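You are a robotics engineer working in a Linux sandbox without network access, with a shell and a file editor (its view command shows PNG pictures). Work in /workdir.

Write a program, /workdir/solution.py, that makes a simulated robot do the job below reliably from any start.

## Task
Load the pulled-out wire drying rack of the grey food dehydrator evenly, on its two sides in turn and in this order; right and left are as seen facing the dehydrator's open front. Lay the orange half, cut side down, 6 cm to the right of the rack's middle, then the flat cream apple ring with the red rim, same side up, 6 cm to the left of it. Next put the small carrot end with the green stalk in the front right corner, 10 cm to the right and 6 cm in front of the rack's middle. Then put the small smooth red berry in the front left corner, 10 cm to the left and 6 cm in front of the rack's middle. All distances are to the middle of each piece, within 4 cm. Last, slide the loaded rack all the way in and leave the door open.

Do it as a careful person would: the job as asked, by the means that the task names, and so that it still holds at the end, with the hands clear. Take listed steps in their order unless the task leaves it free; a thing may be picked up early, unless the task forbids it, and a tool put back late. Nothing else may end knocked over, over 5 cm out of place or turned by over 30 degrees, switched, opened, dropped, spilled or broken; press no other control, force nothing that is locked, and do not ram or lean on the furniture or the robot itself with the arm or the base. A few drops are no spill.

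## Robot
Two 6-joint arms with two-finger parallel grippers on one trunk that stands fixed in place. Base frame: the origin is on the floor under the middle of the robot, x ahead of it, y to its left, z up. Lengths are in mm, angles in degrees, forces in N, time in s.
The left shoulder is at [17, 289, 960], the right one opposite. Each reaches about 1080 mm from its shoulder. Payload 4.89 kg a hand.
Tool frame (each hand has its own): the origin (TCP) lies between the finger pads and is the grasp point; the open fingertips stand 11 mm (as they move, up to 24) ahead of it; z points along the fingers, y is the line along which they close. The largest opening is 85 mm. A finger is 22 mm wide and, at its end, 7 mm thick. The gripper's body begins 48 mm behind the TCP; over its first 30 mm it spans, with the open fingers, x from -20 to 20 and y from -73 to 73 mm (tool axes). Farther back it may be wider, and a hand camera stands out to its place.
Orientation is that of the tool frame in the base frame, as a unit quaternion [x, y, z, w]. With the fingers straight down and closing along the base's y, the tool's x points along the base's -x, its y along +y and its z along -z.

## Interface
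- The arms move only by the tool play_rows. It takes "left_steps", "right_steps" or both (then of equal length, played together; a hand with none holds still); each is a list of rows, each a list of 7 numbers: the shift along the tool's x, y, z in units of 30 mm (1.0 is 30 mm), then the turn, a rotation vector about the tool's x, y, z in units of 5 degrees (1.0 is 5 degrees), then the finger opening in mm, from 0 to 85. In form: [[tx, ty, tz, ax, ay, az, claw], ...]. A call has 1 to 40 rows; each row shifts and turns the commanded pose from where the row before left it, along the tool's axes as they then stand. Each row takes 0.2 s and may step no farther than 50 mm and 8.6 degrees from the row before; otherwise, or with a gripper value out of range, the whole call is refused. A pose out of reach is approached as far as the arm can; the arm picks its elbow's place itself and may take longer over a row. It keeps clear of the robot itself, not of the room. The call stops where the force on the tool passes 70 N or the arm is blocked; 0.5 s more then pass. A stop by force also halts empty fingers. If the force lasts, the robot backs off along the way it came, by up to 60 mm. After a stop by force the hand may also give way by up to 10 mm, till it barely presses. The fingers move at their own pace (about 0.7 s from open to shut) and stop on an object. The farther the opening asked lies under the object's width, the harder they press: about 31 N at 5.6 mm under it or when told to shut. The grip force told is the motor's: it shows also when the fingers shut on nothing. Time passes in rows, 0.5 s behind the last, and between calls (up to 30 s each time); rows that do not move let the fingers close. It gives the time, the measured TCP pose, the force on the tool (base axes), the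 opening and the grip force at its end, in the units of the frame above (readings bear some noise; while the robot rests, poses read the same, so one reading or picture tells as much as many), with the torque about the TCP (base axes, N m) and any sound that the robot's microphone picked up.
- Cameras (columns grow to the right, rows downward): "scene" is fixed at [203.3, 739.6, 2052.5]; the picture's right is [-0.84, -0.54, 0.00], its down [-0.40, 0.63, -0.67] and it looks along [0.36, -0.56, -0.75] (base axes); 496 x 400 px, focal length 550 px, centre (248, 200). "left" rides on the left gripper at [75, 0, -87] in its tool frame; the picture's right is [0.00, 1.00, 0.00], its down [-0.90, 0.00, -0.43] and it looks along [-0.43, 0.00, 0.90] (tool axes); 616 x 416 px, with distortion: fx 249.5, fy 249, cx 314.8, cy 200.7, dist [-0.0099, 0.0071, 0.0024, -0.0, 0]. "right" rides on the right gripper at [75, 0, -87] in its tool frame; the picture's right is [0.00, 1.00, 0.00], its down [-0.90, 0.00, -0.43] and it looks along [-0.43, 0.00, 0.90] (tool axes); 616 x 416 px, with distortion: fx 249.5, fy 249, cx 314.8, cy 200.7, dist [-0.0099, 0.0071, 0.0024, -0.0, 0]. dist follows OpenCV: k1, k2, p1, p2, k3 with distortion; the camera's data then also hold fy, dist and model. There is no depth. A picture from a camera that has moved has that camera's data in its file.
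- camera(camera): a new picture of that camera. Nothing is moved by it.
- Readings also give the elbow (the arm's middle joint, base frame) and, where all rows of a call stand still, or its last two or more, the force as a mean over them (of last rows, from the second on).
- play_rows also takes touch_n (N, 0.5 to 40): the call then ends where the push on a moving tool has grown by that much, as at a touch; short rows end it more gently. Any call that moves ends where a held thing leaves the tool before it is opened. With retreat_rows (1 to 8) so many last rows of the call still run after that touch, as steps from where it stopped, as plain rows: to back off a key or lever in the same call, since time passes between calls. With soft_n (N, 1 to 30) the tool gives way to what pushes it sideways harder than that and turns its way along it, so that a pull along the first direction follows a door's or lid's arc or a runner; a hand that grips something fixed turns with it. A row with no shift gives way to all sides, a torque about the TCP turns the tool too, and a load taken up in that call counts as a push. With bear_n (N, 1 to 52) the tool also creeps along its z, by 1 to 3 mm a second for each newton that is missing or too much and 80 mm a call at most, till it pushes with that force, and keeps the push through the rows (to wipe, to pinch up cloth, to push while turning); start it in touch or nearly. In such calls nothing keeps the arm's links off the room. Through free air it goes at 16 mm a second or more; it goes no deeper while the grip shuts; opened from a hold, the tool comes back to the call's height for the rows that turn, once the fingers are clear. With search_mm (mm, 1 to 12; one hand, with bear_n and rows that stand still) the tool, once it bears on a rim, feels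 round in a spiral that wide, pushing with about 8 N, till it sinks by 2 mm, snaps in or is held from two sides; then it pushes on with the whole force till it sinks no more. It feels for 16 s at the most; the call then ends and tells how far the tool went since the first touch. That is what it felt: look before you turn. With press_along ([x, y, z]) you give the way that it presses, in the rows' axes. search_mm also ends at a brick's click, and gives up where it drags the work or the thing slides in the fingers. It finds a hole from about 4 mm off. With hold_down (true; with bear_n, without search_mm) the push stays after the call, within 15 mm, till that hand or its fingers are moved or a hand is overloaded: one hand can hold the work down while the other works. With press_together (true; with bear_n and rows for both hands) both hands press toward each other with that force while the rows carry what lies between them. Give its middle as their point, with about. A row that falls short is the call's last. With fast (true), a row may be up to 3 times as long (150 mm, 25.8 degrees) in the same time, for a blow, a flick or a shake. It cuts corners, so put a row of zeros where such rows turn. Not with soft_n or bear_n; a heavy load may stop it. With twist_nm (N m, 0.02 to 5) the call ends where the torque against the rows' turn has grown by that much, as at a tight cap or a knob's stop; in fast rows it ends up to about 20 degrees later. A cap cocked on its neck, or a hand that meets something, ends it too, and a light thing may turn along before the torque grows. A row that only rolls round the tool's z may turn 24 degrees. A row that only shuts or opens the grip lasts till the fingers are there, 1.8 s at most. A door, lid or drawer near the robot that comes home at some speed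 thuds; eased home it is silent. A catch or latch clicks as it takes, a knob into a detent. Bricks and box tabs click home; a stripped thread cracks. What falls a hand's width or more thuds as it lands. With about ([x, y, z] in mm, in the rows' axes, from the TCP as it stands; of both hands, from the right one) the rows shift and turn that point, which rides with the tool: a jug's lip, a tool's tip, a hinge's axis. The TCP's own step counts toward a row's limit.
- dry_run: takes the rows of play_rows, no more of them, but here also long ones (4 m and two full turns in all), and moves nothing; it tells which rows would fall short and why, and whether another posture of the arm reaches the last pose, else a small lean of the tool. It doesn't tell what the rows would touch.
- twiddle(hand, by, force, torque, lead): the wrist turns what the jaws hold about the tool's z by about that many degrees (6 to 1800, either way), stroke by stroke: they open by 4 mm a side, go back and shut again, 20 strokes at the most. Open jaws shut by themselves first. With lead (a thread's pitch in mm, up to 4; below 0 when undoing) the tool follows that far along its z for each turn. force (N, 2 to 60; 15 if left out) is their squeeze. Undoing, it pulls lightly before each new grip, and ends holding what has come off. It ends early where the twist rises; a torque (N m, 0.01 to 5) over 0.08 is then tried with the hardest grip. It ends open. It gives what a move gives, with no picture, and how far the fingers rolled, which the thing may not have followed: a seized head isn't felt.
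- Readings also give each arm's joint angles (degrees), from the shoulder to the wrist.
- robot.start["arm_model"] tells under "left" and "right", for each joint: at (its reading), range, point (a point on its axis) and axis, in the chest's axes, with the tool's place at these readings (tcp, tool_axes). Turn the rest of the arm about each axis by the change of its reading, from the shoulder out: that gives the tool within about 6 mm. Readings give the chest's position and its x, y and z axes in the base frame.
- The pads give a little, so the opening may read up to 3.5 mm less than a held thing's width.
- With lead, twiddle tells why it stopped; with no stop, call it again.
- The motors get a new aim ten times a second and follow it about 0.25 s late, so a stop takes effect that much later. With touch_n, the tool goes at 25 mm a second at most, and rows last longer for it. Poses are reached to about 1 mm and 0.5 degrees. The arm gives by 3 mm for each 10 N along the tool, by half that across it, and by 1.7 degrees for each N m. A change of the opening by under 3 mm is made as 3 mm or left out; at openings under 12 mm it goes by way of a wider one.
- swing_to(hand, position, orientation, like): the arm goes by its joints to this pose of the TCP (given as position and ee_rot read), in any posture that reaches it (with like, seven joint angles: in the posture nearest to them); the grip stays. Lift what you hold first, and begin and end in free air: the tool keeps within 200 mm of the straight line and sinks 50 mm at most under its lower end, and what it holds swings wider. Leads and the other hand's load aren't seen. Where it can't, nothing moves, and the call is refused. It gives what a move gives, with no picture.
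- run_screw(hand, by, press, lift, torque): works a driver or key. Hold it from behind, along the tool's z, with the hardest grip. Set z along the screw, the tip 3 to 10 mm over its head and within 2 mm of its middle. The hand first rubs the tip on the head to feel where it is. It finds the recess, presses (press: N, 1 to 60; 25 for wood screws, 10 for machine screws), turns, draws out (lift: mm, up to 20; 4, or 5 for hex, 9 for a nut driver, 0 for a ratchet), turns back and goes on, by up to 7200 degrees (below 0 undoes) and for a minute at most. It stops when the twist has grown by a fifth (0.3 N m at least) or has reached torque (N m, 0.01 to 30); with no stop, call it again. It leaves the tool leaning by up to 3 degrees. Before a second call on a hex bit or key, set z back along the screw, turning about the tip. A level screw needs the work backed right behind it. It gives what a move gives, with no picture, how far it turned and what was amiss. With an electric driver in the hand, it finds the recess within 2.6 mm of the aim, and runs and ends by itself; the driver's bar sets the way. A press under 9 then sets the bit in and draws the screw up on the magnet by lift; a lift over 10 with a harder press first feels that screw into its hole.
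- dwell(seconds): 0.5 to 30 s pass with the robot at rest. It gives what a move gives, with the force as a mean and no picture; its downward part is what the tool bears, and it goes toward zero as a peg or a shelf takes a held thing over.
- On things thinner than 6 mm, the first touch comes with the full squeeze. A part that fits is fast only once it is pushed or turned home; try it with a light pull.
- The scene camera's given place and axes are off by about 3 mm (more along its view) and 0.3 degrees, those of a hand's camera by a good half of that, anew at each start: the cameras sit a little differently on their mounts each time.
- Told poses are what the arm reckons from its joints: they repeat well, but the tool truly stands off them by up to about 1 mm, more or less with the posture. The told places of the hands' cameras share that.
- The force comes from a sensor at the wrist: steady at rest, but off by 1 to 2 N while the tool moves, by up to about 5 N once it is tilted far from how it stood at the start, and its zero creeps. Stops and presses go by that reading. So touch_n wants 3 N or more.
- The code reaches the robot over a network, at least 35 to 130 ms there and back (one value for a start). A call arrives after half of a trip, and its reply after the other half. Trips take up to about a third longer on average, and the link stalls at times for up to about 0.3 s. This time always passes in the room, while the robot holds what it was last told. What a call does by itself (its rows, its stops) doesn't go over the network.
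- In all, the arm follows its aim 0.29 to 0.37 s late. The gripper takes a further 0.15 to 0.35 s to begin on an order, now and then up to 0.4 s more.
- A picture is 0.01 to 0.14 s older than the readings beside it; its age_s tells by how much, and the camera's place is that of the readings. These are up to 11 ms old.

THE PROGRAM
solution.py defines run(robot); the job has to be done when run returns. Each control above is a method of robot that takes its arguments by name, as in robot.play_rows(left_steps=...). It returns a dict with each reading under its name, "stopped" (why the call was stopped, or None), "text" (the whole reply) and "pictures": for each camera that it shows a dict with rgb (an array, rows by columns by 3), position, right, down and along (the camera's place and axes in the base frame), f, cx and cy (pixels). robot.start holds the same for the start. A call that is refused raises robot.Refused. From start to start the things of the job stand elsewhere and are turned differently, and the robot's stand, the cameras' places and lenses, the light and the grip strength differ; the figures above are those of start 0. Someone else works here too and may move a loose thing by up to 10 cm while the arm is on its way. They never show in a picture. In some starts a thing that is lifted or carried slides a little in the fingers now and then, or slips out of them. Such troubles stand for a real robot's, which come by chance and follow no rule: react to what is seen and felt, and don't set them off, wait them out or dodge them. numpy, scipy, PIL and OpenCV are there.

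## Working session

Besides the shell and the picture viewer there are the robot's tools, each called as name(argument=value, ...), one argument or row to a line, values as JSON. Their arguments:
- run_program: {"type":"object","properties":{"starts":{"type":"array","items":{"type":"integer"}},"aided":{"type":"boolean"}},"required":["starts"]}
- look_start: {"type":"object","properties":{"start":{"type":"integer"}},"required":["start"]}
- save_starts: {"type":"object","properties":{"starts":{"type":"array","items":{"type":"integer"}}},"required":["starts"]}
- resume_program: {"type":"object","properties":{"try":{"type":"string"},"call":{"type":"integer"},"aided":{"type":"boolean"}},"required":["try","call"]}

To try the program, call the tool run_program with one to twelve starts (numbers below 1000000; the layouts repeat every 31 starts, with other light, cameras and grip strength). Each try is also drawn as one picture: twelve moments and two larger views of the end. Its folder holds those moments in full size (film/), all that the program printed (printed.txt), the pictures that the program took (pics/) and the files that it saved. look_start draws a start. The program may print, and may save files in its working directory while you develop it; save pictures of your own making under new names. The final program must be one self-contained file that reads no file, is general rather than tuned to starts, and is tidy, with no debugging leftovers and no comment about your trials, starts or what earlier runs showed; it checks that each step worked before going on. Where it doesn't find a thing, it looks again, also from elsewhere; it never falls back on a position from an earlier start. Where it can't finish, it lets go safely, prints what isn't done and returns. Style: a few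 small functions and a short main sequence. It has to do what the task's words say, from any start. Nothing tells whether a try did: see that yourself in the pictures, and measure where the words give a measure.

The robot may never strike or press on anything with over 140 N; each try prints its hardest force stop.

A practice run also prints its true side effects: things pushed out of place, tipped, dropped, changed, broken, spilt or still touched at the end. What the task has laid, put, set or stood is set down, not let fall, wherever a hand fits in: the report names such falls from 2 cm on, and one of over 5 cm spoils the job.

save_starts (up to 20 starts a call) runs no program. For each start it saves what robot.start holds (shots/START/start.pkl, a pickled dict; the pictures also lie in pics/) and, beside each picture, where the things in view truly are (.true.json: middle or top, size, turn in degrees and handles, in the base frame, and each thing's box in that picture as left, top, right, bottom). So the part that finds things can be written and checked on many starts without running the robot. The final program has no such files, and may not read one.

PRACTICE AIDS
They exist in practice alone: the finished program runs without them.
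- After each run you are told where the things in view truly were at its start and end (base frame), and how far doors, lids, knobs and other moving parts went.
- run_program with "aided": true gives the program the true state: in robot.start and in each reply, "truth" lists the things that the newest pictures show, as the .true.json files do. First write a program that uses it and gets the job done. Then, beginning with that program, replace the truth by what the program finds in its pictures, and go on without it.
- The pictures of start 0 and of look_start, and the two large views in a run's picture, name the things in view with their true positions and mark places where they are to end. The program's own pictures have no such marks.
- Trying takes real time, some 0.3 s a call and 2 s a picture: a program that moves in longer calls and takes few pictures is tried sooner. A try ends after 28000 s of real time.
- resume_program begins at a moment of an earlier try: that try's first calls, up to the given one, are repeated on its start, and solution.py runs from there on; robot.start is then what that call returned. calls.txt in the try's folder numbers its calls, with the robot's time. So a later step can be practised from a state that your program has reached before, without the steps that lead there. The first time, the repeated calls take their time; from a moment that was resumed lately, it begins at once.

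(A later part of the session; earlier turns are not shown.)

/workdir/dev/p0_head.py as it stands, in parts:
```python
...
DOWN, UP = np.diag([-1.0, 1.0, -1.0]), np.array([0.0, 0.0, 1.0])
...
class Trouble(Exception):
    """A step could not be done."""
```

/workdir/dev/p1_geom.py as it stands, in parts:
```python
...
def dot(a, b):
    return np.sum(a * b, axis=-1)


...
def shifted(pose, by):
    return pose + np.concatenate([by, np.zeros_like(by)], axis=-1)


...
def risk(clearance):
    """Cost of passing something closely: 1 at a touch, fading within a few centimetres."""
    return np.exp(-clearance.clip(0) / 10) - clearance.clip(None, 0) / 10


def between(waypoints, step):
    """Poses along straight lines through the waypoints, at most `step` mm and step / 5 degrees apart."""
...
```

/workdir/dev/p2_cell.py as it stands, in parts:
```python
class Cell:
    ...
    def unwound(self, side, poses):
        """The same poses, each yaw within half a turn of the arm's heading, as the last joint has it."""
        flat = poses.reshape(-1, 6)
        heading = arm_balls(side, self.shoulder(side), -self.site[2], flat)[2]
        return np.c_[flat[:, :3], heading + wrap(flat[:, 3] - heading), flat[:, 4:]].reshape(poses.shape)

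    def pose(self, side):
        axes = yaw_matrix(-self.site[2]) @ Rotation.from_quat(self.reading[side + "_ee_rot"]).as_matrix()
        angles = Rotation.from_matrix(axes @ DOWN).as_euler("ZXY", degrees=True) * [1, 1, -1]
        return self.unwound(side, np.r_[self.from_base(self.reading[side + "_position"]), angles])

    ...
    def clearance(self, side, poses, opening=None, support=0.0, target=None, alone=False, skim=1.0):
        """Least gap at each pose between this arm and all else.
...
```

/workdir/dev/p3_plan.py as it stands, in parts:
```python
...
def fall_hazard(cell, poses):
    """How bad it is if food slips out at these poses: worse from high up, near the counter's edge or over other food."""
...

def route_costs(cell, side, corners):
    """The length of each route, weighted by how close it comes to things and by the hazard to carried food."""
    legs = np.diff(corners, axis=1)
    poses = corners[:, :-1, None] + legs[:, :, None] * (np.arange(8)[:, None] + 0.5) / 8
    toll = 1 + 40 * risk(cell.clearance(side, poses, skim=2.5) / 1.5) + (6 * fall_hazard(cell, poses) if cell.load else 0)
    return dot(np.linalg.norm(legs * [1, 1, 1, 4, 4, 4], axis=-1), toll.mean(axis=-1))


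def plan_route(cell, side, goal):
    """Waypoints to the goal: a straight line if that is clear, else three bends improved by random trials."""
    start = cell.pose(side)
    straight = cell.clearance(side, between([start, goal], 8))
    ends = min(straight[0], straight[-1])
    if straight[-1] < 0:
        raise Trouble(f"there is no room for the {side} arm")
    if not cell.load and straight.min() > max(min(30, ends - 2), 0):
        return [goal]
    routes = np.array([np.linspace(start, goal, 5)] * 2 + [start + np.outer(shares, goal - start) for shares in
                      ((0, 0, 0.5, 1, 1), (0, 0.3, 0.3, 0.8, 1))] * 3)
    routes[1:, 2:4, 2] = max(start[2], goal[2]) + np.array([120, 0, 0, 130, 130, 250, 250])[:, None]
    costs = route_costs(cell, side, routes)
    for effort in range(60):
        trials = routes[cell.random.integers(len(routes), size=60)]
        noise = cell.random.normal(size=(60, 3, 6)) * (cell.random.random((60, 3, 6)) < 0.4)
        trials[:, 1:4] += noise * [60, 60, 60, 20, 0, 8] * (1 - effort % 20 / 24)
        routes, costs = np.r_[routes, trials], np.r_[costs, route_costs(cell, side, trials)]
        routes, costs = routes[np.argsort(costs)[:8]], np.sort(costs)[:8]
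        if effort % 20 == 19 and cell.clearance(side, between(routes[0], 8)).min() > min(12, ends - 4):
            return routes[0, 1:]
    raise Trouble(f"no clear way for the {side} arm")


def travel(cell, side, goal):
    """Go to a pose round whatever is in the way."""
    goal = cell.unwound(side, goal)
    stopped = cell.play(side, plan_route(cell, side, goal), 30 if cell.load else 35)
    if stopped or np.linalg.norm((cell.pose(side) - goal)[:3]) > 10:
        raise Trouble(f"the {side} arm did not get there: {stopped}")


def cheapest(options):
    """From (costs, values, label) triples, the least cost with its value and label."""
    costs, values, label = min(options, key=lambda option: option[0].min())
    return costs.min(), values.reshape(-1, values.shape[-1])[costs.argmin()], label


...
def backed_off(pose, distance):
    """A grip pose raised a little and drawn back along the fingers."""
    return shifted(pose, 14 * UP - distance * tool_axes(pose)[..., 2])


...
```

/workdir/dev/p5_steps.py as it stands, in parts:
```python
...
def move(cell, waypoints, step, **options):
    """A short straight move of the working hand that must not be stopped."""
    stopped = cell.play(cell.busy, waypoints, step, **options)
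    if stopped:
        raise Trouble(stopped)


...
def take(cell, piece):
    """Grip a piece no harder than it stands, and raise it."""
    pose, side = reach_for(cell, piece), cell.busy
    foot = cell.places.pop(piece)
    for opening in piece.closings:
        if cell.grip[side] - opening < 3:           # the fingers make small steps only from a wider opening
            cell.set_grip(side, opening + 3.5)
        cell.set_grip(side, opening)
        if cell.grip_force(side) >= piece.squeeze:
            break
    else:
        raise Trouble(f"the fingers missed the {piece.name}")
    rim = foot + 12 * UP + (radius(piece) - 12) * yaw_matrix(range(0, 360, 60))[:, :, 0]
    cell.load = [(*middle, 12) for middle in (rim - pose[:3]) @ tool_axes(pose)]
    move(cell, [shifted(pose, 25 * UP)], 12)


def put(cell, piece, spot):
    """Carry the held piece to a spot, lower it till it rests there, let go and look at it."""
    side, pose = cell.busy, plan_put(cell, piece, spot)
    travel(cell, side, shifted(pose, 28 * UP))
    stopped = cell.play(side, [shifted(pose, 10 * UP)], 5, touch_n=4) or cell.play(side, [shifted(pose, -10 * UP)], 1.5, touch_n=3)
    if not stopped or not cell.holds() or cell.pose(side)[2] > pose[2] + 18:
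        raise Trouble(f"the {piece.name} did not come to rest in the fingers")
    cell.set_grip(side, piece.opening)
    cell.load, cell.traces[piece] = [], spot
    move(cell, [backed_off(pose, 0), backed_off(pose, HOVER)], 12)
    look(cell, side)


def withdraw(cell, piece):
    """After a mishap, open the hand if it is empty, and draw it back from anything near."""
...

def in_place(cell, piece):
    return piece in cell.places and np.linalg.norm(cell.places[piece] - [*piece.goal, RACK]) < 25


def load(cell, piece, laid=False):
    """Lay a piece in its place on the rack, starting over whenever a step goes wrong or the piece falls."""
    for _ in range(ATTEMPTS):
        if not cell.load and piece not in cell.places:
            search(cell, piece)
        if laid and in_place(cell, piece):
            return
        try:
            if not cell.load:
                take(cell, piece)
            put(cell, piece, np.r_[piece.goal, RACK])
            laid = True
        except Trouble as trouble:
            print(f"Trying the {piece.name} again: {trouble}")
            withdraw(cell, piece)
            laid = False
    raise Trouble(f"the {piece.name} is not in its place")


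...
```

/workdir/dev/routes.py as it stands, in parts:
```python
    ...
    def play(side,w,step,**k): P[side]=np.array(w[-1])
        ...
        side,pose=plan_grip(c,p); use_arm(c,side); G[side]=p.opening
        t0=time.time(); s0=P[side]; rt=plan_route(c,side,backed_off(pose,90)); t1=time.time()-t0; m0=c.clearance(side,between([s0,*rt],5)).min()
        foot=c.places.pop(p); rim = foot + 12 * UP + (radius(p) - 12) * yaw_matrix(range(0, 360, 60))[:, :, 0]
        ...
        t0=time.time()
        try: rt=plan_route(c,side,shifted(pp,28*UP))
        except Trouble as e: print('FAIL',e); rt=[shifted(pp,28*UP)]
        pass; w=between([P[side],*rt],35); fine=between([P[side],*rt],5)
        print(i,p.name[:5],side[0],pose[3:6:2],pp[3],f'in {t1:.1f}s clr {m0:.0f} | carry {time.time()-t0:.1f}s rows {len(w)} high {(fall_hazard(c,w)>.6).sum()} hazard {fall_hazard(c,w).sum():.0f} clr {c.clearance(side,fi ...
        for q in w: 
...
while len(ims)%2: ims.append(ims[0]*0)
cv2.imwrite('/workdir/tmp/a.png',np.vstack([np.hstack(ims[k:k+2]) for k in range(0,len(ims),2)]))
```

```bash
cd /workdir/dev; python - <<'E'
s=open('p3_plan.py').read()
i=s.index('def route_costs'); j=s.index('def travel')
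s=s[:i]+'''def route_costs(cell, side, corners):
    """The length of each route, weighted by how close it comes to things and by the hazard to carried food."""
    legs = np.diff(corners, axis=1)
    poses = corners[:, :-1, None] + legs[:, :, None] * np.linspace(0.1, 1, 10)[:, None]
    gaps = cell.clearance(side, poses, skim=2.5)
    toll = 1 + 40 * risk(gaps / 1.5) + (6 * fall_hazard(cell, poses) if cell.load else 0)
    return dot(np.linalg.norm(legs * [1, 1, 1, 4, 4, 4], axis=-1), toll.mean(axis=-1)) + 20000 * risk(gaps.min(axis=(1, 2)))


def plan_route(cell, side, goal):
    """Waypoints to the goal: a straight line if that is clear, else three bends improved by random trials."""
    start = cell.pose(side)
    straight = cell.clearance(side, between([start, goal], 8))
    ends = min(straight[0], straight[-1])
    if straight[-1] < 0:
        raise Trouble(f"there is no room for the {side} arm")
    if not cell.load and straight.min() > max(min(30, ends - 2), 0):
        return [goal]
    routes = []
    for shares, rise, back in product(((0, 0, 0.5, 1, 1), (0, 0.3, 0.3, 0.8, 1)), (0, 60, 130, 190, 250), (0, 1, 2)):
        routes.append(start + np.outer(shares, goal - start))
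        routes[-1][2 - (rise > 100):4, 2] = max(start[2], goal[2]) + rise
        routes[-1][1:4] += back * np.array([-40, 0, 0, 0, 0, 8])
    routes, costs = np.array(routes), route_costs(cell, side, np.array(routes))
    for effort in range(72):
        routes, costs = routes[np.argsort(costs)[:8]], np.sort(costs)[:8]
        if effort % 24 == 23 and cell.clearance(side, between(routes[0], 8)).min() > min(12, ends - 4):
            return routes[0, 1:]
        trials = routes[cell.random.integers(len(routes), size=50)]
        noise = cell.random.normal(size=(50, 3, 6)) * (cell.random.random((50, 3, 6)) < 0.4)
        trials[:, 1:4] += noise * [60, 60, 60, 20, 0, 8] * (1 - effort % 24 / 27)
        routes, costs = np.r_[routes, trials], np.r_[costs, route_costs(cell, side, trials)]
    raise Trouble(f"no clear way for the {side} arm")


'''+s[j:]
open('p3_plan.py','w').write(s)
E
(python routes.py $(seq 0 15) > ../tmp/r1.txt 2>&1; cp ../tmp/a.png ../tmp/ra.png) & (sleep 5; python routes.py $(seq 16 30) > ../tmp/r2.txt 2>&1 ); wait; cat ../tmp/r1.txt ../tmp/r2.txt | sed 's/\([0-9]\)\.[0-9e-]\{5,\}/\1/'
```

```text
0 orang r [20. 25.] -10 in 0.0s clr 40 | carry 1.8s rows 21 high 11 hazard 19 clr 15 top 1095 dyaw 39 dtilt 23
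0 apple l [-55.  15.] -30 in 0.0s clr 50 | carry 2.1s rows 23 high 21 hazard 46 clr 25 top 1238 dyaw 25 dtilt 2
0 carro r [40.  0.] 40 in 1.3s clr 38 | carry 2.0s rows 13 high 9 hazard 17 clr 15 top 1080 dyaw 6 dtilt 10
0 berry l [-120.   15.] -10 in 0.0s clr 60 | carry 2.1s rows 27 high 24 hazard 64 clr 25 top 1269 dyaw 110 dtilt 17
1 orang r [25. 30.] -1 in 0.0s clr 37 | carry 3.6s rows 14 high 6 hazard 9 clr 22 top 1081 dyaw 26 dtilt 4
1 apple l [-40.  15.] -30.0 in 0.0s clr 36 | carry 1.7s rows 22 high 20 hazard 40 clr 25 top 1252 dyaw 30 dtilt 5
1 carro r [15.  5.] 40 in 0.0s clr 46 | carry 3.4s rows 12 high 8 hazard 17 clr 16 top 1080 dyaw 25 dtilt 6
1 berry l [ 0. 20.] 1 in 0.0s clr 57 | carry 1.9s rows 25 high 19 hazard 61 clr 20 top 1243 dyaw 7 dtilt 5
2 orang r [25. 25.] -3 in 0.0s clr 39 | carry 2.0s rows 17 high 9 hazard 12 clr 16 top 1083 dyaw 36 dtilt 11
2 apple l [-90.  15.] -10 in 0.0s clr 49 | carry 1.8s rows 22 high 19 hazard 38 clr 24 top 1265 dyaw 80 dtilt 7
FAIL no clear way for the right arm
2 carro r [-120.    0.] -130.0 in 1.3s clr 39 | carry 5.4s rows 9 high 6 hazard 14 clr -6 top 1080 dyaw 10 dtilt 0
2 berry l [-50.  -5.] -49 in 0.0s clr 56 | carry 1.8s rows 23 high 21 hazard 61 clr 25 top 1251 dyaw 8 dtilt 12
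3 orang r [25. 30.] -5 in 0.0s clr 60 | carry 1.9s rows 12 high 8 hazard 10 clr 16 top 1078 dyaw 25 dtilt 11
3 apple l [-10.  15.] -9 in 0.0s clr 86 | carry 1.7s rows 24 high 21 hazard 45 clr 24 top 1233 dyaw 9 dtilt 5
3 carro r [50.  0.] 49 in 1.3s clr 40 | carry 1.9s rows 12 high 7 hazard 16 clr 18 top 1080 dyaw 5 dtilt 2
3 berry l [120.   5.] 119 in 0.0s clr 83 | carry 1.8s rows 21 high 19 hazard 61 clr 25 top 1261 dyaw 9 dtilt 5
4 orang r [-25.  30.] 7 in 0.0s clr 69 | carry 1.9s rows 14 high 8 hazard 25 clr 14 top 1081 dyaw 26 dtilt 3
4 apple l [ 5. 15.] -10.0 in 0.0s clr 60 | carry 2.0s rows 23 high 20 hazard 39 clr 24 top 1248 dyaw 15 dtilt 8
4 carro r [40.  0.] 39 in 0.0s clr 71 | carry 1.7s rows 9 high 7 hazard 15 clr 19 top 1080 dyaw 4 dtilt 3
4 berry l [-50. -10.] -50.0 in 0.0s clr 82 | carry 1.9s rows 24 high 24 hazard 74 clr 25 top 1262 dyaw 11 dtilt 11
5 orang r [-160.  -50.] -140.0 in 1.4s clr 19 | carry 1.8s rows 20 high 6 hazard 10 clr 11 top 1076 dyaw 30 dtilt 14
5 apple l [-10.  15.] -10 in 0.0s clr 42 | carry 1.9s rows 23 high 20 hazard 39 clr 23 top 1236 dyaw 5 dtilt 12
5 carro r [40.  0.] 39 in 0.0s clr 44 | carry 1.7s rows 11 high 8 hazard 16 clr 16 top 1080 dyaw 5 dtilt 4
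5 berry l [-50. -10.] -49 in 0.0s clr 82 | carry 1.7s rows 24 high 23 hazard 62 clr 25 top 1265 dyaw 10 dtilt 18
6 orang r [-55.  30.] -20 in 0.0s clr 39 | carry 1.7s rows 16 high 8 hazard 17 clr 15 top 1074 dyaw 36 dtilt 5
6 apple l [-65.  15.] -30 in 0.0s clr 86 | carry 1.8s rows 26 high 24 hazard 52 clr 23 top 1253 dyaw 40 dtilt 12
6 carro r [40.  0.] 39 in 0.0s clr 80 | carry 1.8s rows 10 high 8 hazard 15 clr 22 top 1082 dyaw 6 dtilt 4
6 berry l [-85.  15.] -9 in 0.0s clr 69 | carry 1.8s rows 21 high 19 hazard 63 clr 24 top 1275 dyaw 75 dtilt 13
7 orang r [10. 40.] 10 in 1.3s clr 39 | carry 1.7s rows 26 high 22 hazard 50 clr 24 top 1331 dyaw 8 dtilt 9
7 apple l [30. 15.] 30 in 0.0s clr 74 | carry 1.8s rows 27 high 24 hazard 61 clr 25 top 1307 dyaw 12 dtilt 12
7 carro r [40.  0.] 39 in 0.0s clr 35 | carry 1.7s rows 11 high 7 hazard 16 clr 14 top 1080 dyaw 7 dtilt 4
7 berry l [-115.   25.] 100 in 0.0s clr 51 | carry 1.6s rows 40 high 36 hazard 83 clr 13 top 1268 dyaw 215 dtilt 13
8 orang r [30. 25.] -3 in 0.0s clr 40 | carry 1.8s rows 15 high 7 hazard 13 clr 15 top 1074 dyaw 34 dtilt 6
8 apple l [-10.  15.] -9 in 0.0s clr 83 | carry 1.8s rows 21 high 19 hazard 40 clr 24 top 1247 dyaw 11 dtilt 8
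8 carro r [40.  0.] 39 in 0.0s clr 63 | carry 1.9s rows 11 high 7 hazard 13 clr 12 top 1080 dyaw 5 dtilt 7
8 berry l [120.   5.] 119 in 0.0s clr 83 | carry 1.9s rows 22 high 20 hazard 62 clr 25 top 1264 dyaw 13 dtilt 13
9 orang r [80. 35.] 30 in 0.0s clr 50 | carry 1.8s rows 15 high 7 hazard 11 clr 17 top 1090 dyaw 50 dtilt 17
9 apple l [-15.  15.] -9 in 0.0s clr 59 | carry 1.8s rows 23 high 21 hazard 43 clr 24 top 1255 dyaw 7 dtilt 13
9 carro r [40.  5.] 39 in 0.0s clr 36 | carry 1.8s rows 13 high 8 hazard 17 clr 14 top 1080 dyaw 11 dtilt 18
9 berry l [-115.   15.] -9 in 0.0s clr 58 | carry 1.8s rows 29 high 22 hazard 63 clr 25 top 1274 dyaw 105 dtilt 10
10 orang r [30. 25.] -3 in 0.0s clr 40 | carry 1.9s rows 15 high 7 hazard 11 clr 17 top 1077 dyaw 30 dtilt 11
10 apple l [35. 15.] 30 in 0.0s clr 69 | carry 1.7s rows 24 high 22 hazard 48 clr 25 top 1266 dyaw 26 dtilt 17
10 carro r [40.  0.] 39 in 0.0s clr 68 | carry 1.8s rows 10 high 7 hazard 16 clr 16 top 1080 dyaw 3 dtilt 1
10 berry l [-25.  -5.] -50.0 in 0.0s clr 59 | carry 1.8s rows 20 high 18 hazard 59 clr 25 top 1241 dyaw 25 dtilt 4
11 orang r [10. 40.] 9 in 1.3s clr 39 | carry 1.8s rows 16 high 8 hazard 13 clr 13 top 1074 dyaw 6 dtilt 12
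11 apple l [30. 15.] 30 in 0.0s clr 67 | carry 1.7s rows 23 high 20 hazard 94 clr 25 top 1239 dyaw 6 dtilt 5
FAIL no clear way for the right arm
11 carro r [-110.    0.] -130.0 in 1.2s clr 34 | carry 5.4s rows 9 high 6 hazard 14 clr 0 top 1080 dyaw 20 dtilt 0
11 berry l [-105.   20.] -19 in 0.0s clr 59 | carry 1.8s rows 24 high 22 hazard 62 clr 20 top 1272 dyaw 85 dtilt 10
12 orang r [175. -45.] 180.0 in 1.3s clr 14 | carry 1.8s rows 20 high 7 hazard 14 clr 11 top 1096 dyaw 38 dtilt 12
12 apple l [-0. 15.] -9 in 0.0s clr 28 | carry 1.6s rows 27 high 24 hazard 61 clr 24 top 1301 dyaw 10 dtilt 30
12 carro r [40. 10.] 39 in 0.0s clr 86 | carry 1.7s rows 10 high 7 hazard 12 clr 14 top 1081 dyaw 5 dtilt 3
12 berry l [-75.  15.] -9 in 0.0s clr 69 | carry 1.8s rows 21 high 19 hazard 60 clr 25 top 1274 dyaw 65 dtilt 9
13 orang r [20. 30.] -10.0 in 0.0s clr 43 | carry 1.8s rows 16 high 7 hazard 11 clr 16 top 1078 dyaw 30 dtilt 17
13 apple l [-10.  15.] -9 in 0.0s clr 60 | carry 1.7s rows 21 high 19 hazard 58 clr 24 top 1246 dyaw 5 dtilt 4
13 carro r [40.  0.] 40 in 0.0s clr 59 | carry 1.7s rows 10 high 6 hazard 15 clr 14 top 1080 dyaw 1 dtilt 2
13 berry l [-95.  15.] -9 in 0.0s clr 62 | carry 1.4s rows 24 high 22 hazard 72 clr 25 top 1287 dyaw 85 dtilt 17
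14 orang r [25. 30.] -5 in 0.0s clr 37 | carry 1.3s rows 16 high 8 hazard 13 clr 19 top 1083 dyaw 27 dtilt 10
14 apple l [-10.  15.] -9 in 0.0s clr 83 | carry 1.5s rows 21 high 18 hazard 37 clr 24 top 1249 dyaw 2 dtilt 21
14 carro r [40.  0.] 39 in 0.0s clr 52 | carry 1.6s rows 12 high 9 hazard 19 clr 16 top 1080 dyaw 2 dtilt 4
14 berry l [120.   5.] 119 in 0.0s clr 83 | carry 1.6s rows 22 high 20 hazard 62 clr 25 top 1250 dyaw 2 dtilt 6
15 orang r [-45.  30.] -19 in 0.0s clr 60 | carry 1.7s rows 15 high 7 hazard 19 clr 19 top 1093 dyaw 25 dtilt 9
15 apple l [30. 15.] 30 in 0.0s clr 55 | carry 1.5s rows 26 high 24 hazard 107 clr 25 top 1258 dyaw 10 dtilt 13
15 carro r [35.  0.] 40 in 0.0s clr 40 | carry 1.5s rows 11 high 7 hazard 15 clr 13 top 1080 dyaw 8 dtilt 6
15 berry l [105.  -5.] 120 in 0.0s clr 35 | carry 1.5s rows 21 high 19 hazard 59 clr 22 top 1251 dyaw 15 dtilt 6
16 orang r [ 0. 30.] -1 in 0.0s clr 65 | carry 1.7s rows 13 high 6 hazard 9 clr 15 top 1084 dyaw 6 dtilt 8
16 apple l [-85.  15.] -30.0 in 0.0s clr 60 | carry 1.7s rows 24 high 20 hazard 40 clr 25 top 1240 dyaw 55 dtilt 11
16 carro r [40.  0.] 39 in 0.0s clr 51 | carry 1.8s rows 13 high 9 hazard 15 clr 14 top 1080 dyaw 7 dtilt 5
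16 berry l [115.   0.] 120.0 in 0.0s clr 48 | carry 1.9s rows 21 high 21 hazard 63 clr 25 top 1274 dyaw 5 dtilt 24
17 orang r [10. 40.] 9 in 1.4s clr 39 | carry 1.8s rows 19 high 10 hazard 13 clr 12 top 1082 dyaw 4 dtilt 8
17 apple l [-20.  20.] 20 in 0.0s clr 35 | carry 1.8s rows 23 high 20 hazard 39 clr 18 top 1237 dyaw 40 dtilt 10
17 carro r [-120.    0.] -130.0 in 1.3s clr 36 | carry 1.9s rows 14 high 8 hazard 15 clr 15 top 1082 dyaw 18 dtilt 9
17 berry l [-50. -10.] -50.0 in 0.0s clr 82 | carry 1.8s rows 24 high 22 hazard 61 clr 25 top 1253 dyaw 23 dtilt 3
18 orang r [-160.  -55.] -130.0 in 1.3s clr 16 | carry 1.8s rows 18 high 7 hazard 14 clr 12 top 1080 dyaw 30 dtilt 13
18 apple l [-20.  20.] 19 in 0.0s clr 34 | carry 1.8s rows 22 high 19 hazard 45 clr 18 top 1228 dyaw 40 dtilt 10
18 carro r [40.  0.] 39 in 0.0s clr 49 | carry 1.8s rows 11 high 8 hazard 14 clr 16 top 1080 dyaw 4 dtilt 10
18 berry l [-10. -10.] -49 in 0.0s clr 78 | carry 1.6s rows 21 high 19 hazard 59 clr 25 top 1274 dyaw 40 dtilt 19
19 orang r [15. 35.] -10 in 0.0s clr 36 | carry 1.7s rows 20 high 12 hazard 21 clr 13 top 1087 dyaw 27 dtilt 17
19 apple l [-10.  15.] -9 in 0.0s clr 67 | carry 1.7s rows 22 high 18 hazard 37 clr 24 top 1232 dyaw 4 dtilt 9
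19 carro r [40.  0.] 40 in 0.0s clr 41 | carry 3.5s rows 11 high 7 hazard 14 clr 14 top 1080 dyaw 6 dtilt 4
19 berry l [125.   0.] 119 in 0.0s clr 53 | carry 1.8s rows 23 high 18 hazard 68 clr 24 top 1227 dyaw 18 dtilt 16
20 orang r [40. 30.] 10 in 0.0s clr 44 | carry 1.7s rows 15 high 7 hazard 11 clr 22 top 1092 dyaw 30 dtilt 15
20 apple l [-80.  15.] -30 in 0.0s clr 56 | carry 1.8s rows 24 high 23 hazard 43 clr 25 top 1270 dyaw 50 dtilt 11
20 carro r [10.  0.] 40.0 in 0.0s clr 40 | carry 1.8s rows 14 high 7 hazard 17 clr 17 top 1080 dyaw 32 dtilt 10
20 berry l [-10.  15.] -10 in 0.0s clr 58 | carry 1.9s rows 25 high 23 hazard 68 clr 23 top 1254 dyaw 10 dtilt 7
21 orang r [30. 30.] -7 in 0.0s clr 48 | carry 1.7s rows 14 high 9 hazard 15 clr 12 top 1074 dyaw 31 dtilt 2
21 apple l [-20.  55.] 10 in 0.0s clr 24 | carry 1.8s rows 21 high 19 hazard 41 clr 7 top 1264 dyaw 33 dtilt 6
21 carro r [40.  0.] 40 in 0.0s clr 49 | carry 1.7s rows 11 high 8 hazard 17 clr 17 top 1080 dyaw 5 dtilt 12
21 berry l [15. 40.] 20 in 0.0s clr 54 | carry 1.9s rows 21 high 19 hazard 69 clr 25 top 1252 dyaw 27 dtilt 10
22 orang r [20. 30.] -10 in 0.0s clr 31 | carry 1.8s rows 25 high 21 hazard 47 clr 25 top 1324 dyaw 30 dtilt 9
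22 apple l [-10.  15.] -9 in 0.0s clr 86 | carry 1.7s rows 22 high 18 hazard 41 clr 24 top 1227 dyaw 15 dtilt 12
22 carro r [40.  0.] 39 in 0.0s clr 74 | carry 1.7s rows 9 high 7 hazard 15 clr 14 top 1080 dyaw 1 dtilt 4
22 berry l [-25.  -5.] -50.0 in 0.0s clr 61 | carry 1.8s rows 19 high 17 hazard 54 clr 25 top 1244 dyaw 25 dtilt 10
23 orang r [25. 30.] -5 in 0.0s clr 37 | carry 1.8s rows 15 high 6 hazard 9 clr 18 top 1089 dyaw 25 dtilt 9
23 apple l [-15.  15.] -9 in 0.0s clr 44 | carry 1.7s rows 22 high 20 hazard 37 clr 24 top 1242 dyaw 9 dtilt 6
23 carro r [20.  0.] 39 in 0.0s clr 40 | carry 1.7s rows 12 high 9 hazard 15 clr 16 top 1080 dyaw 20 dtilt 3
23 berry l [120.   5.] 119 in 0.0s clr 83 | carry 1.7s rows 23 high 23 hazard 61 clr 25 top 1250 dyaw 13 dtilt 10
24 orang l [-5. 30.] 20 in 0.0s clr 30 | carry 1.7s rows 17 high 9 hazard 14 clr 18 top 1081 dyaw 33 dtilt 9
24 apple l [-10.  15.] -10.0 in 1.4s clr 60 | carry 1.9s rows 27 high 23 hazard 62 clr 23 top 1273 dyaw 14 dtilt 10
24 carro r [40.  0.] 39 in 0.0s clr 51 | carry 1.8s rows 11 high 8 hazard 17 clr 21 top 1080 dyaw 2 dtilt 2
24 berry l [  5. -15.] -60.0 in 0.0s clr 33 | carry 1.7s rows 23 high 21 hazard 68 clr 22 top 1253 dyaw 65 dtilt 12
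25 orang r [-10.  30.] 19 in 0.0s clr 66 | carry 1.8s rows 14 high 9 hazard 14 clr 18 top 1083 dyaw 30 dtilt 5
25 apple l [-30.  15.] -30 in 0.0s clr 86 | carry 1.9s rows 21 high 19 hazard 38 clr 25 top 1248 dyaw 9 dtilt 4
25 carro r [20.  0.] 39 in 0.0s clr 41 | carry 1.8s rows 12 high 7 hazard 16 clr 12 top 1080 dyaw 23 dtilt 6
25 berry l [-50. -10.] -50.0 in 0.0s clr 82 | carry 1.9s rows 22 high 20 hazard 61 clr 24 top 1274 dyaw 19 dtilt 6
26 orang r [10. 40.] 10 in 0.0s clr 35 | carry 1.7s rows 15 high 9 hazard 13 clr 13 top 1074 dyaw 26 dtilt 3
26 apple l [-30.  15.] -30 in 0.0s clr 71 | carry 1.8s rows 22 high 19 hazard 40 clr 25 top 1252 dyaw 7 dtilt 9
26 carro r [40.  0.] 40 in 0.0s clr 59 | carry 1.9s rows 10 high 7 hazard 16 clr 17 top 1080 dyaw 2 dtilt 3
26 berry l [-30. -10.] -49 in 0.0s clr 82 | carry 1.8s rows 22 high 22 hazard 64 clr 25 top 1272 dyaw 32 dtilt 9
27 orang r [15. 30.] -10 in 0.0s clr 38 | carry 1.8s rows 17 high 7 hazard 13 clr 13 top 1096 dyaw 28 dtilt 17
27 apple l [-90.  15.] -30.0 in 0.0s clr 59 | carry 1.8s rows 24 high 21 hazard 41 clr 25 top 1253 dyaw 60 dtilt 9
27 carro r [40.  0.] 39 in 0.0s clr 42 | carry 1.8s rows 11 high 8 hazard 14 clr 15 top 1080 dyaw 4 dtilt 3
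27 berry l [120.   0.] 120.0 in 0.0s clr 59 | carry 1.8s rows 20 high 20 hazard 62 clr 25 top 1243 dyaw 16 dtilt 23
28 orang r [10. 35.] -20 in 1.3s clr 37 | carry 1.7s rows 18 high 8 hazard 15 clr 17 top 1079 dyaw 31 dtilt 11
28 apple l [-10.  15.] -10.0 in 0.0s clr 52 | carry 1.7s rows 22 high 19 hazard 38 clr 24 top 1241 dyaw 3 dtilt 6
28 carro r [40.  0.] 39 in 0.0s clr 39 | carry 1.8s rows 11 high 8 hazard 15 clr 12 top 1080 dyaw 4 dtilt 5
28 berry l [-50. -10.] -50.0 in 0.0s clr 78 | carry 1.8s rows 26 high 23 hazard 65 clr 25 top 1267 dyaw 6 dtilt 4
29 orang r [175. -55.] 190.0 in 0.0s clr 13 | carry 1.7s rows 24 high 20 hazard 50 clr 13 top 1298 dyaw 20 dtilt 15
29 apple l [-20.  15.] -19 in 0.0s clr 69 | carry 1.7s rows 22 high 19 hazard 38 clr 24 top 1251 dyaw 1 dtilt 11
29 carro r [-20.   5.] 40 in 1.2s clr 33 | carry 1.8s rows 17 high 6 hazard 15 clr 17 top 1080 dyaw 60 dtilt 2
29 berry l [-50. -10.] -50.0 in 0.0s clr 57 | carry 1.7s rows 25 high 22 hazard 63 clr 25 top 1272 dyaw 12 dtilt 6
30 orang r [45. 30.] 19 in 0.0s clr 56 | carry 1.8s rows 11 high 7 hazard 9 clr 14 top 1083 dyaw 25 dtilt 8
30 apple l [-30.  15.] -30 in 0.0s clr 62 | carry 1.7s rows 23 high 20 hazard 43 clr 25 top 1241 dyaw 5 dtilt 19
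FAIL no clear way for the right arm
30 carro r [-105.    0.] -130.0 in 0.0s clr 39 | carry 4.1s rows 9 high 6 hazard 14 clr 1 top 1080 dyaw 25 dtilt 0
30 berry l [-90.  15.] -9 in 0.0s clr 53 | carry 1.8s rows 21 high 21 hazard 68 clr 21 top 1257 dyaw 80 dtilt 5
```

```bash
cd /workdir/dev; python - <<'E'
s=open('p3_plan.py').read()
i=s.index('def route_costs'); j=s.index('def cheapest')
s=s[:i]+'''def route_costs(cell, side, corners):
    """The length of each route, weighted by how close it comes to things and by the hazard to carried food."""
    legs = np.diff(corners, axis=-2)
    poses = corners[..., :-1, None, :] + legs[..., None, :] * np.linspace(0.1, 1, 10)[:, None]
    gaps = cell.clearance(side, poses, skim=2)
    toll = 1 + 40 * risk(gaps / 1.5) + (6 * fall_hazard(cell, poses) if cell.load else 0)
    return dot(np.linalg.norm(legs * [1, 1, 1, 4, 4, 4], axis=-1), toll.mean(axis=-1)) + 20000 * risk(gaps.min(axis=(-1, -2)))


def first_guesses(start, goal, rise):
    """Routes with three bends that pass this much above their higher end."""
    for shares, back in product(((0, 0, 0.5, 1, 1), (0, 0.3, 0.3, 0.8, 1)), range(4)):
        route = start + np.outer(shares, goal - start)
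        route[1 if rise > 100 else 2:4, 2] = max(start[2], goal[2]) + rise
        route[1:4] += back * np.array([-35, 0, 0, 0, 0, 6 * np.cos(np.radians(start[3]))])
        yield route


def plan_route(cell, side, start, goal):
    """Waypoints from start to goal: a straight line if that is clear, else the best of routes bent by random trials."""
    straight = cell.clearance(side, between([start, goal], 8))
    ends = min(straight[0], straight[-1])
    if straight[-1] < 0:
        raise Trouble(f"there is no room for the {side} arm")
    if not cell.load and straight.min() > max(min(30, ends - 2), 0):
        return [start, goal]
    trials = np.array([list(first_guesses(start, goal, rise)) for rise in (0, 60, 160, 250)])
    for effort in range(120):
        costs = route_costs(cell, side, trials)
        routes = trials[range(len(trials)), costs.argmin(axis=1)][np.argsort(costs.min(axis=1))]
        if effort % 40 == 39:
            for route in routes:
                if cell.clearance(side, between(route, 8)).min() > min(10, ends - 4):
                    return route
        noise = cell.random.normal(size=(len(routes), 15, 3, 6)) * (cell.random.random((len(routes), 15, 3, 6)) < 0.3)
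        trials = np.repeat(routes[:, None], 16, axis=1)
        trials[:, 1:, 1:4] += noise * [60, 60, 60, 20, 0, 8] * (1 - effort % 40 / 46)
    raise Trouble(f"no clear way for the {side} arm")


def travel(cell, side, goal, lift=0):
    """Go to a pose round whatever is in the way, first straight up by `lift`."""
    goal = cell.unwound(side, goal)
    stopped = cell.play(side, plan_route(cell, side, shifted(cell.pose(side), lift * UP), goal), 30 if cell.load else 35)
    if stopped or np.linalg.norm((cell.pose(side) - goal)[:3]) > 10:
        raise Trouble(f"the {side} arm did not get there: {stopped}")


'''+s[j:]
open('p3_plan.py','w').write(s)
s=open('routes.py').read()
s=s.replace("plan_route(c,side,backed_off(pose,90))","plan_route(c,side,P[side],backed_off(pose,90))").replace("plan_route(c,side,shifted(pp,28*UP))","plan_route(c,side,P[side],shifted(pp,28*UP))")
s=s.replace("pose[3:6:2],pp[3],","pose[3:6:2],round(pp[3]),")
s=s.replace("cv2.imwrite('/workdir/tmp/a.png'","cv2.imwrite(f'/workdir/tmp/r{sys.argv[1]}.png'")
open('routes.py','w').write(s)
E
export OMP_NUM_THREADS=1 OPENBLAS_NUM_THREADS=1; (python routes.py 2 11 30 7 22 29 > ../tmp/r1.txt 2>&1) & (python routes.py 18 21 5 12 0 24 > ../tmp/r2.txt 2>&1 ); wait; cat ../tmp/r1.txt ../tmp/r2.txt; python -c "
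import cv2,numpy as np
cv2.imwrite('/workdir/tmp/a.png',np.vstack([cv2.imread(f'/workdir/tmp/r{i}.png') for i in (2,18)]))"
```

```text
2 orang r [25. 25.] 0 in 0.0s clr 39 | carry 2.9s rows 18 high 7 hazard 13 clr 18 top 1099 dyaw 32 dtilt 2
2 apple l [-90.  15.] -10 in 0.0s clr 49 | carry 2.9s rows 23 high 19 hazard 37 clr 24 top 1245 dyaw 80 dtilt 3
2 carro r [-120.    0.] -130 in 2.6s clr 39 | carry 3.2s rows 13 high 8 hazard 17 clr 12 top 1080 dyaw 10 dtilt 10
2 berry l [-50.  -5.] -50 in 0.0s clr 56 | carry 3.3s rows 24 high 20 hazard 57 clr 25 top 1251 dyaw 4 dtilt 5
11 orang r [10. 40.] 10 in 2.9s clr 39 | carry 3.8s rows 17 high 8 hazard 13 clr 13 top 1076 dyaw 5 dtilt 6
11 apple l [30. 15.] 30 in 0.0s clr 67 | carry 3.3s rows 25 high 21 hazard 94 clr 25 top 1234 dyaw 3 dtilt 7
11 carro r [-110.    0.] -130 in 2.5s clr 34 | carry 2.8s rows 14 high 7 hazard 17 clr 13 top 1080 dyaw 20 dtilt 1
11 berry l [-105.   20.] -20 in 0.0s clr 59 | carry 2.8s rows 29 high 18 hazard 55 clr 20 top 1261 dyaw 85 dtilt 2
30 orang r [45. 30.] 20 in 0.0s clr 56 | carry 2.9s rows 12 high 6 hazard 9 clr 19 top 1078 dyaw 26 dtilt 2
30 apple l [-30.  15.] -30 in 0.0s clr 62 | carry 2.9s rows 24 high 19 hazard 40 clr 25 top 1239 dyaw 3 dtilt 5
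30 carro r [-105.    0.] -130 in 0.0s clr 39 | carry 2.9s rows 13 high 6 hazard 17 clr 16 top 1080 dyaw 25 dtilt 9
30 berry l [-90.  15.] -10 in 0.0s clr 53 | carry 3.0s rows 27 high 26 hazard 64 clr 25 top 1250 dyaw 80 dtilt 14
7 orang r [10. 40.] 10 in 2.4s clr 39 | carry 2.8s rows 19 high 9 hazard 18 clr 20 top 1086 dyaw 12 dtilt 21
7 apple l [30. 15.] 30 in 0.0s clr 74 | carry 2.8s rows 27 high 23 hazard 56 clr 25 top 1304 dyaw 20 dtilt 12
7 carro r [40.  0.] 40 in 0.0s clr 35 | carry 2.8s rows 12 high 8 hazard 17 clr 19 top 1080 dyaw 5 dtilt 5
7 berry l [-115.   25.] 100 in 0.0s clr 51 | carry 2.8s rows 40 high 21 hazard 67 clr 13 top 1279 dyaw 215 dtilt 5
22 orang r [20. 30.] -10 in 0.0s clr 31 | carry 2.9s rows 20 high 8 hazard 19 clr 16 top 1100 dyaw 30 dtilt 13
22 apple l [-10.  15.] -10 in 0.0s clr 86 | carry 2.8s rows 23 high 20 hazard 42 clr 24 top 1223 dyaw 4 dtilt 4
22 carro r [40.  0.] 40 in 0.0s clr 74 | carry 2.8s rows 11 high 8 hazard 18 clr 20 top 1080 dyaw 4 dtilt 2
22 berry l [-25.  -5.] -50 in 0.0s clr 61 | carry 2.8s rows 24 high 21 hazard 66 clr 24 top 1288 dyaw 25 dtilt 7
29 orang r [175. -55.] 190 in 0.0s clr 13 | carry 2.8s rows 20 high 11 hazard 15 clr 13 top 1089 dyaw 27 dtilt 8
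29 apple l [-20.  15.] -20 in 0.0s clr 69 | carry 3.3s rows 22 high 18 hazard 36 clr 24 top 1236 dyaw 6 dtilt 3
29 carro r [-20.   5.] 40 in 3.3s clr 33 | carry 3.4s rows 17 high 7 hazard 17 clr 20 top 1080 dyaw 60 dtilt 2
29 berry l [-50. -10.] -50 in 0.0s clr 57 | carry 3.3s rows 25 high 21 hazard 61 clr 25 top 1248 dyaw 15 dtilt 4
18 orang r [-160.  -55.] -130 in 2.5s clr 16 | carry 2.9s rows 19 high 10 hazard 15 clr 12 top 1084 dyaw 39 dtilt 5
18 apple l [-20.  20.] 20 in 0.0s clr 34 | carry 2.9s rows 24 high 20 hazard 45 clr 18 top 1229 dyaw 40 dtilt 8
18 carro r [40.  0.] 40 in 0.0s clr 49 | carry 3.1s rows 11 high 8 hazard 17 clr 21 top 1080 dyaw 5 dtilt 5
18 berry l [-10. -10.] -50 in 0.0s clr 78 | carry 3.3s rows 23 high 20 hazard 64 clr 25 top 1251 dyaw 43 dtilt 12
21 orang r [30. 30.] 0 in 0.0s clr 48 | carry 3.3s rows 15 high 11 hazard 15 clr 16 top 1078 dyaw 30 dtilt 3
21 apple l [-20.  55.] 10 in 0.0s clr 24 | carry 3.9s rows 23 high 20 hazard 43 clr 7 top 1272 dyaw 35 dtilt 5
21 carro r [40.  0.] 40 in 0.0s clr 49 | carry 3.7s rows 12 high 8 hazard 18 clr 19 top 1080 dyaw 3 dtilt 7
21 berry l [15. 40.] 20 in 0.0s clr 54 | carry 3.8s rows 26 high 21 hazard 62 clr 25 top 1274 dyaw 25 dtilt 11
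5 orang r [-160.  -50.] -140 in 3.2s clr 19 | carry 3.7s rows 19 high 7 hazard 11 clr 11 top 1078 dyaw 36 dtilt 4
5 apple l [-10.  15.] -10 in 0.0s clr 42 | carry 3.9s rows 23 high 17 hazard 34 clr 23 top 1238 dyaw 9 dtilt 2
5 carro r [40.  0.] 40 in 0.0s clr 44 | carry 3.8s rows 13 high 8 hazard 16 clr 17 top 1080 dyaw 6 dtilt 1
5 berry l [-50. -10.] -50 in 0.0s clr 82 | carry 3.6s rows 26 high 26 hazard 64 clr 25 top 1259 dyaw 5 dtilt 13
12 orang r [175. -45.] 180 in 3.1s clr 14 | carry 3.7s rows 23 high 8 hazard 14 clr 11 top 1089 dyaw 41 dtilt 10
12 apple l [-0. 15.] -10 in 0.0s clr 28 | carry 2.9s rows 26 high 22 hazard 57 clr 24 top 1293 dyaw 10 dtilt 29
12 carro r [40. 10.] 40 in 0.0s clr 86 | carry 2.8s rows 11 high 8 hazard 15 clr 22 top 1081 dyaw 4 dtilt 0
12 berry l [-75.  15.] -10 in 0.0s clr 69 | carry 2.8s rows 22 high 19 hazard 59 clr 25 top 1261 dyaw 65 dtilt 9
0 orang r [20. 25.] -10 in 0.0s clr 40 | carry 2.8s rows 16 high 9 hazard 15 clr 22 top 1078 dyaw 30 dtilt 5
0 apple l [-55.  15.] -30 in 0.0s clr 50 | carry 3.0s rows 24 high 21 hazard 47 clr 25 top 1252 dyaw 25 dtilt 2
0 carro r [40.  0.] 40 in 2.4s clr 38 | carry 3.0s rows 12 high 8 hazard 15 clr 16 top 1080 dyaw 3 dtilt 7
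0 berry l [-120.   15.] -10 in 0.0s clr 60 | carry 3.8s rows 34 high 21 hazard 67 clr 25 top 1267 dyaw 110 dtilt 12
24 orang l [-5. 30.] 20 in 0.0s clr 30 | carry 3.7s rows 12 high 8 hazard 12 clr 19 top 1084 dyaw 25 dtilt 5
24 apple l [-10.  15.] -10 in 2.9s clr 60 | carry 3.2s rows 27 high 20 hazard 58 clr 23 top 1242 dyaw 14 dtilt 14
24 carro r [40.  0.] 40 in 0.0s clr 51 | carry 2.8s rows 12 high 8 hazard 14 clr 11 top 1080 dyaw 1 dtilt 3
24 berry l [  5. -15.] -60 in 0.0s clr 33 | carry 2.7s rows 29 high 19 hazard 61 clr 22 top 1279 dyaw 69 dtilt 12
```

View /workdir/tmp/a.png

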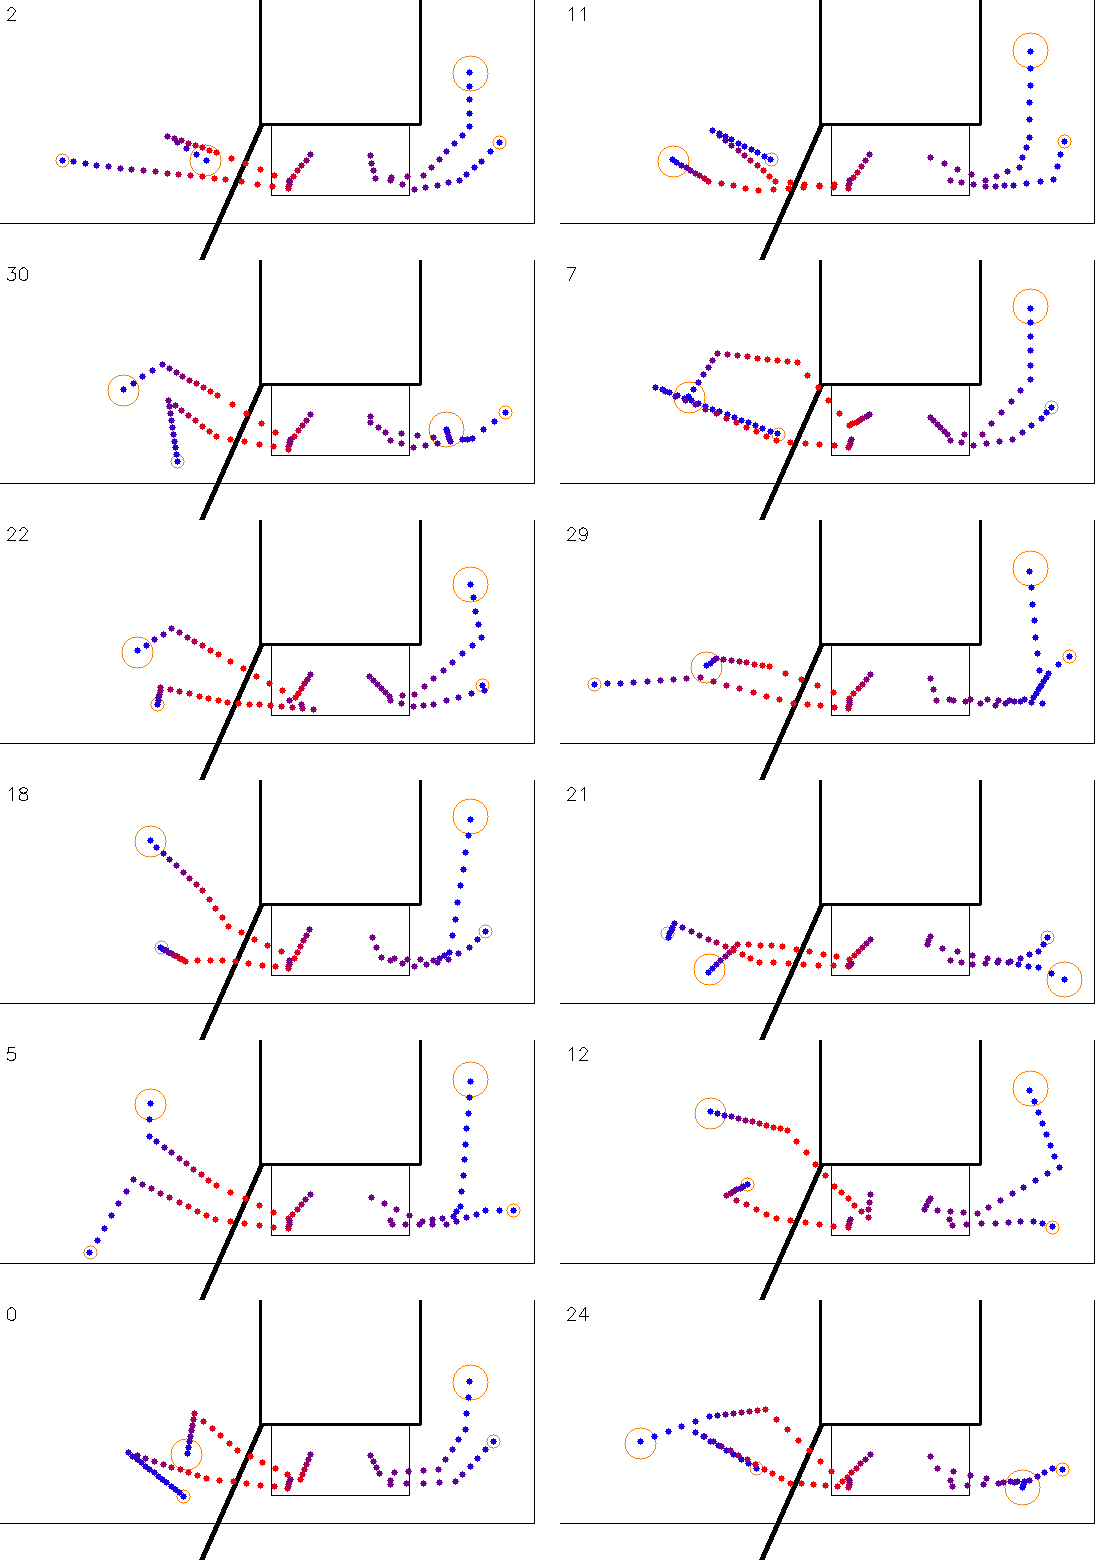

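```bash
cd /workdir/dev; python - <<'E'
s=open('p5_steps.py').read()
s=s.replace('''    """Grip a piece no harder than it stands, and raise it."""''','''    """Grip a piece no harder than it stands."""''')
s=s.replace('''    move(cell, [shifted(pose, 25 * UP)], 12)
''','')
s=s.replace("travel(cell, side, shifted(pose, 28 * UP))","travel(cell, side, shifted(pose, 28 * UP), lift=25)")
s=s.replace('''    raise Trouble(f"the {piece.name} is not in its place")
''','''    let_go(cell, piece)
    raise Trouble(f"the {piece.name} is not in its place")
''')
s=s.replace('''def in_place(''','''def let_go(cell, piece):
    """Set a piece that is still held back where it came from, or else on whatever is below it."""
    if not cell.load:
        return
    try:
        put(cell, piece, cell.traces[piece])
    except Trouble:
        cell.play(cell.busy, [shifted(cell.pose(cell.busy), -350 * UP)], 3, touch_n=4)
        cell.load = []
        withdraw(cell, piece)


def in_place(''')
open('p5_steps.py','w').write(s)
E
cat p0_head.py p1_geom.py p2_cell.py p3_plan.py p5_steps.py x_log.py x_aided.py > ../solution.py; python -c "import ast;ast.parse(open('/workdir/solution.py').read())"
```

```text
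(no output)
```

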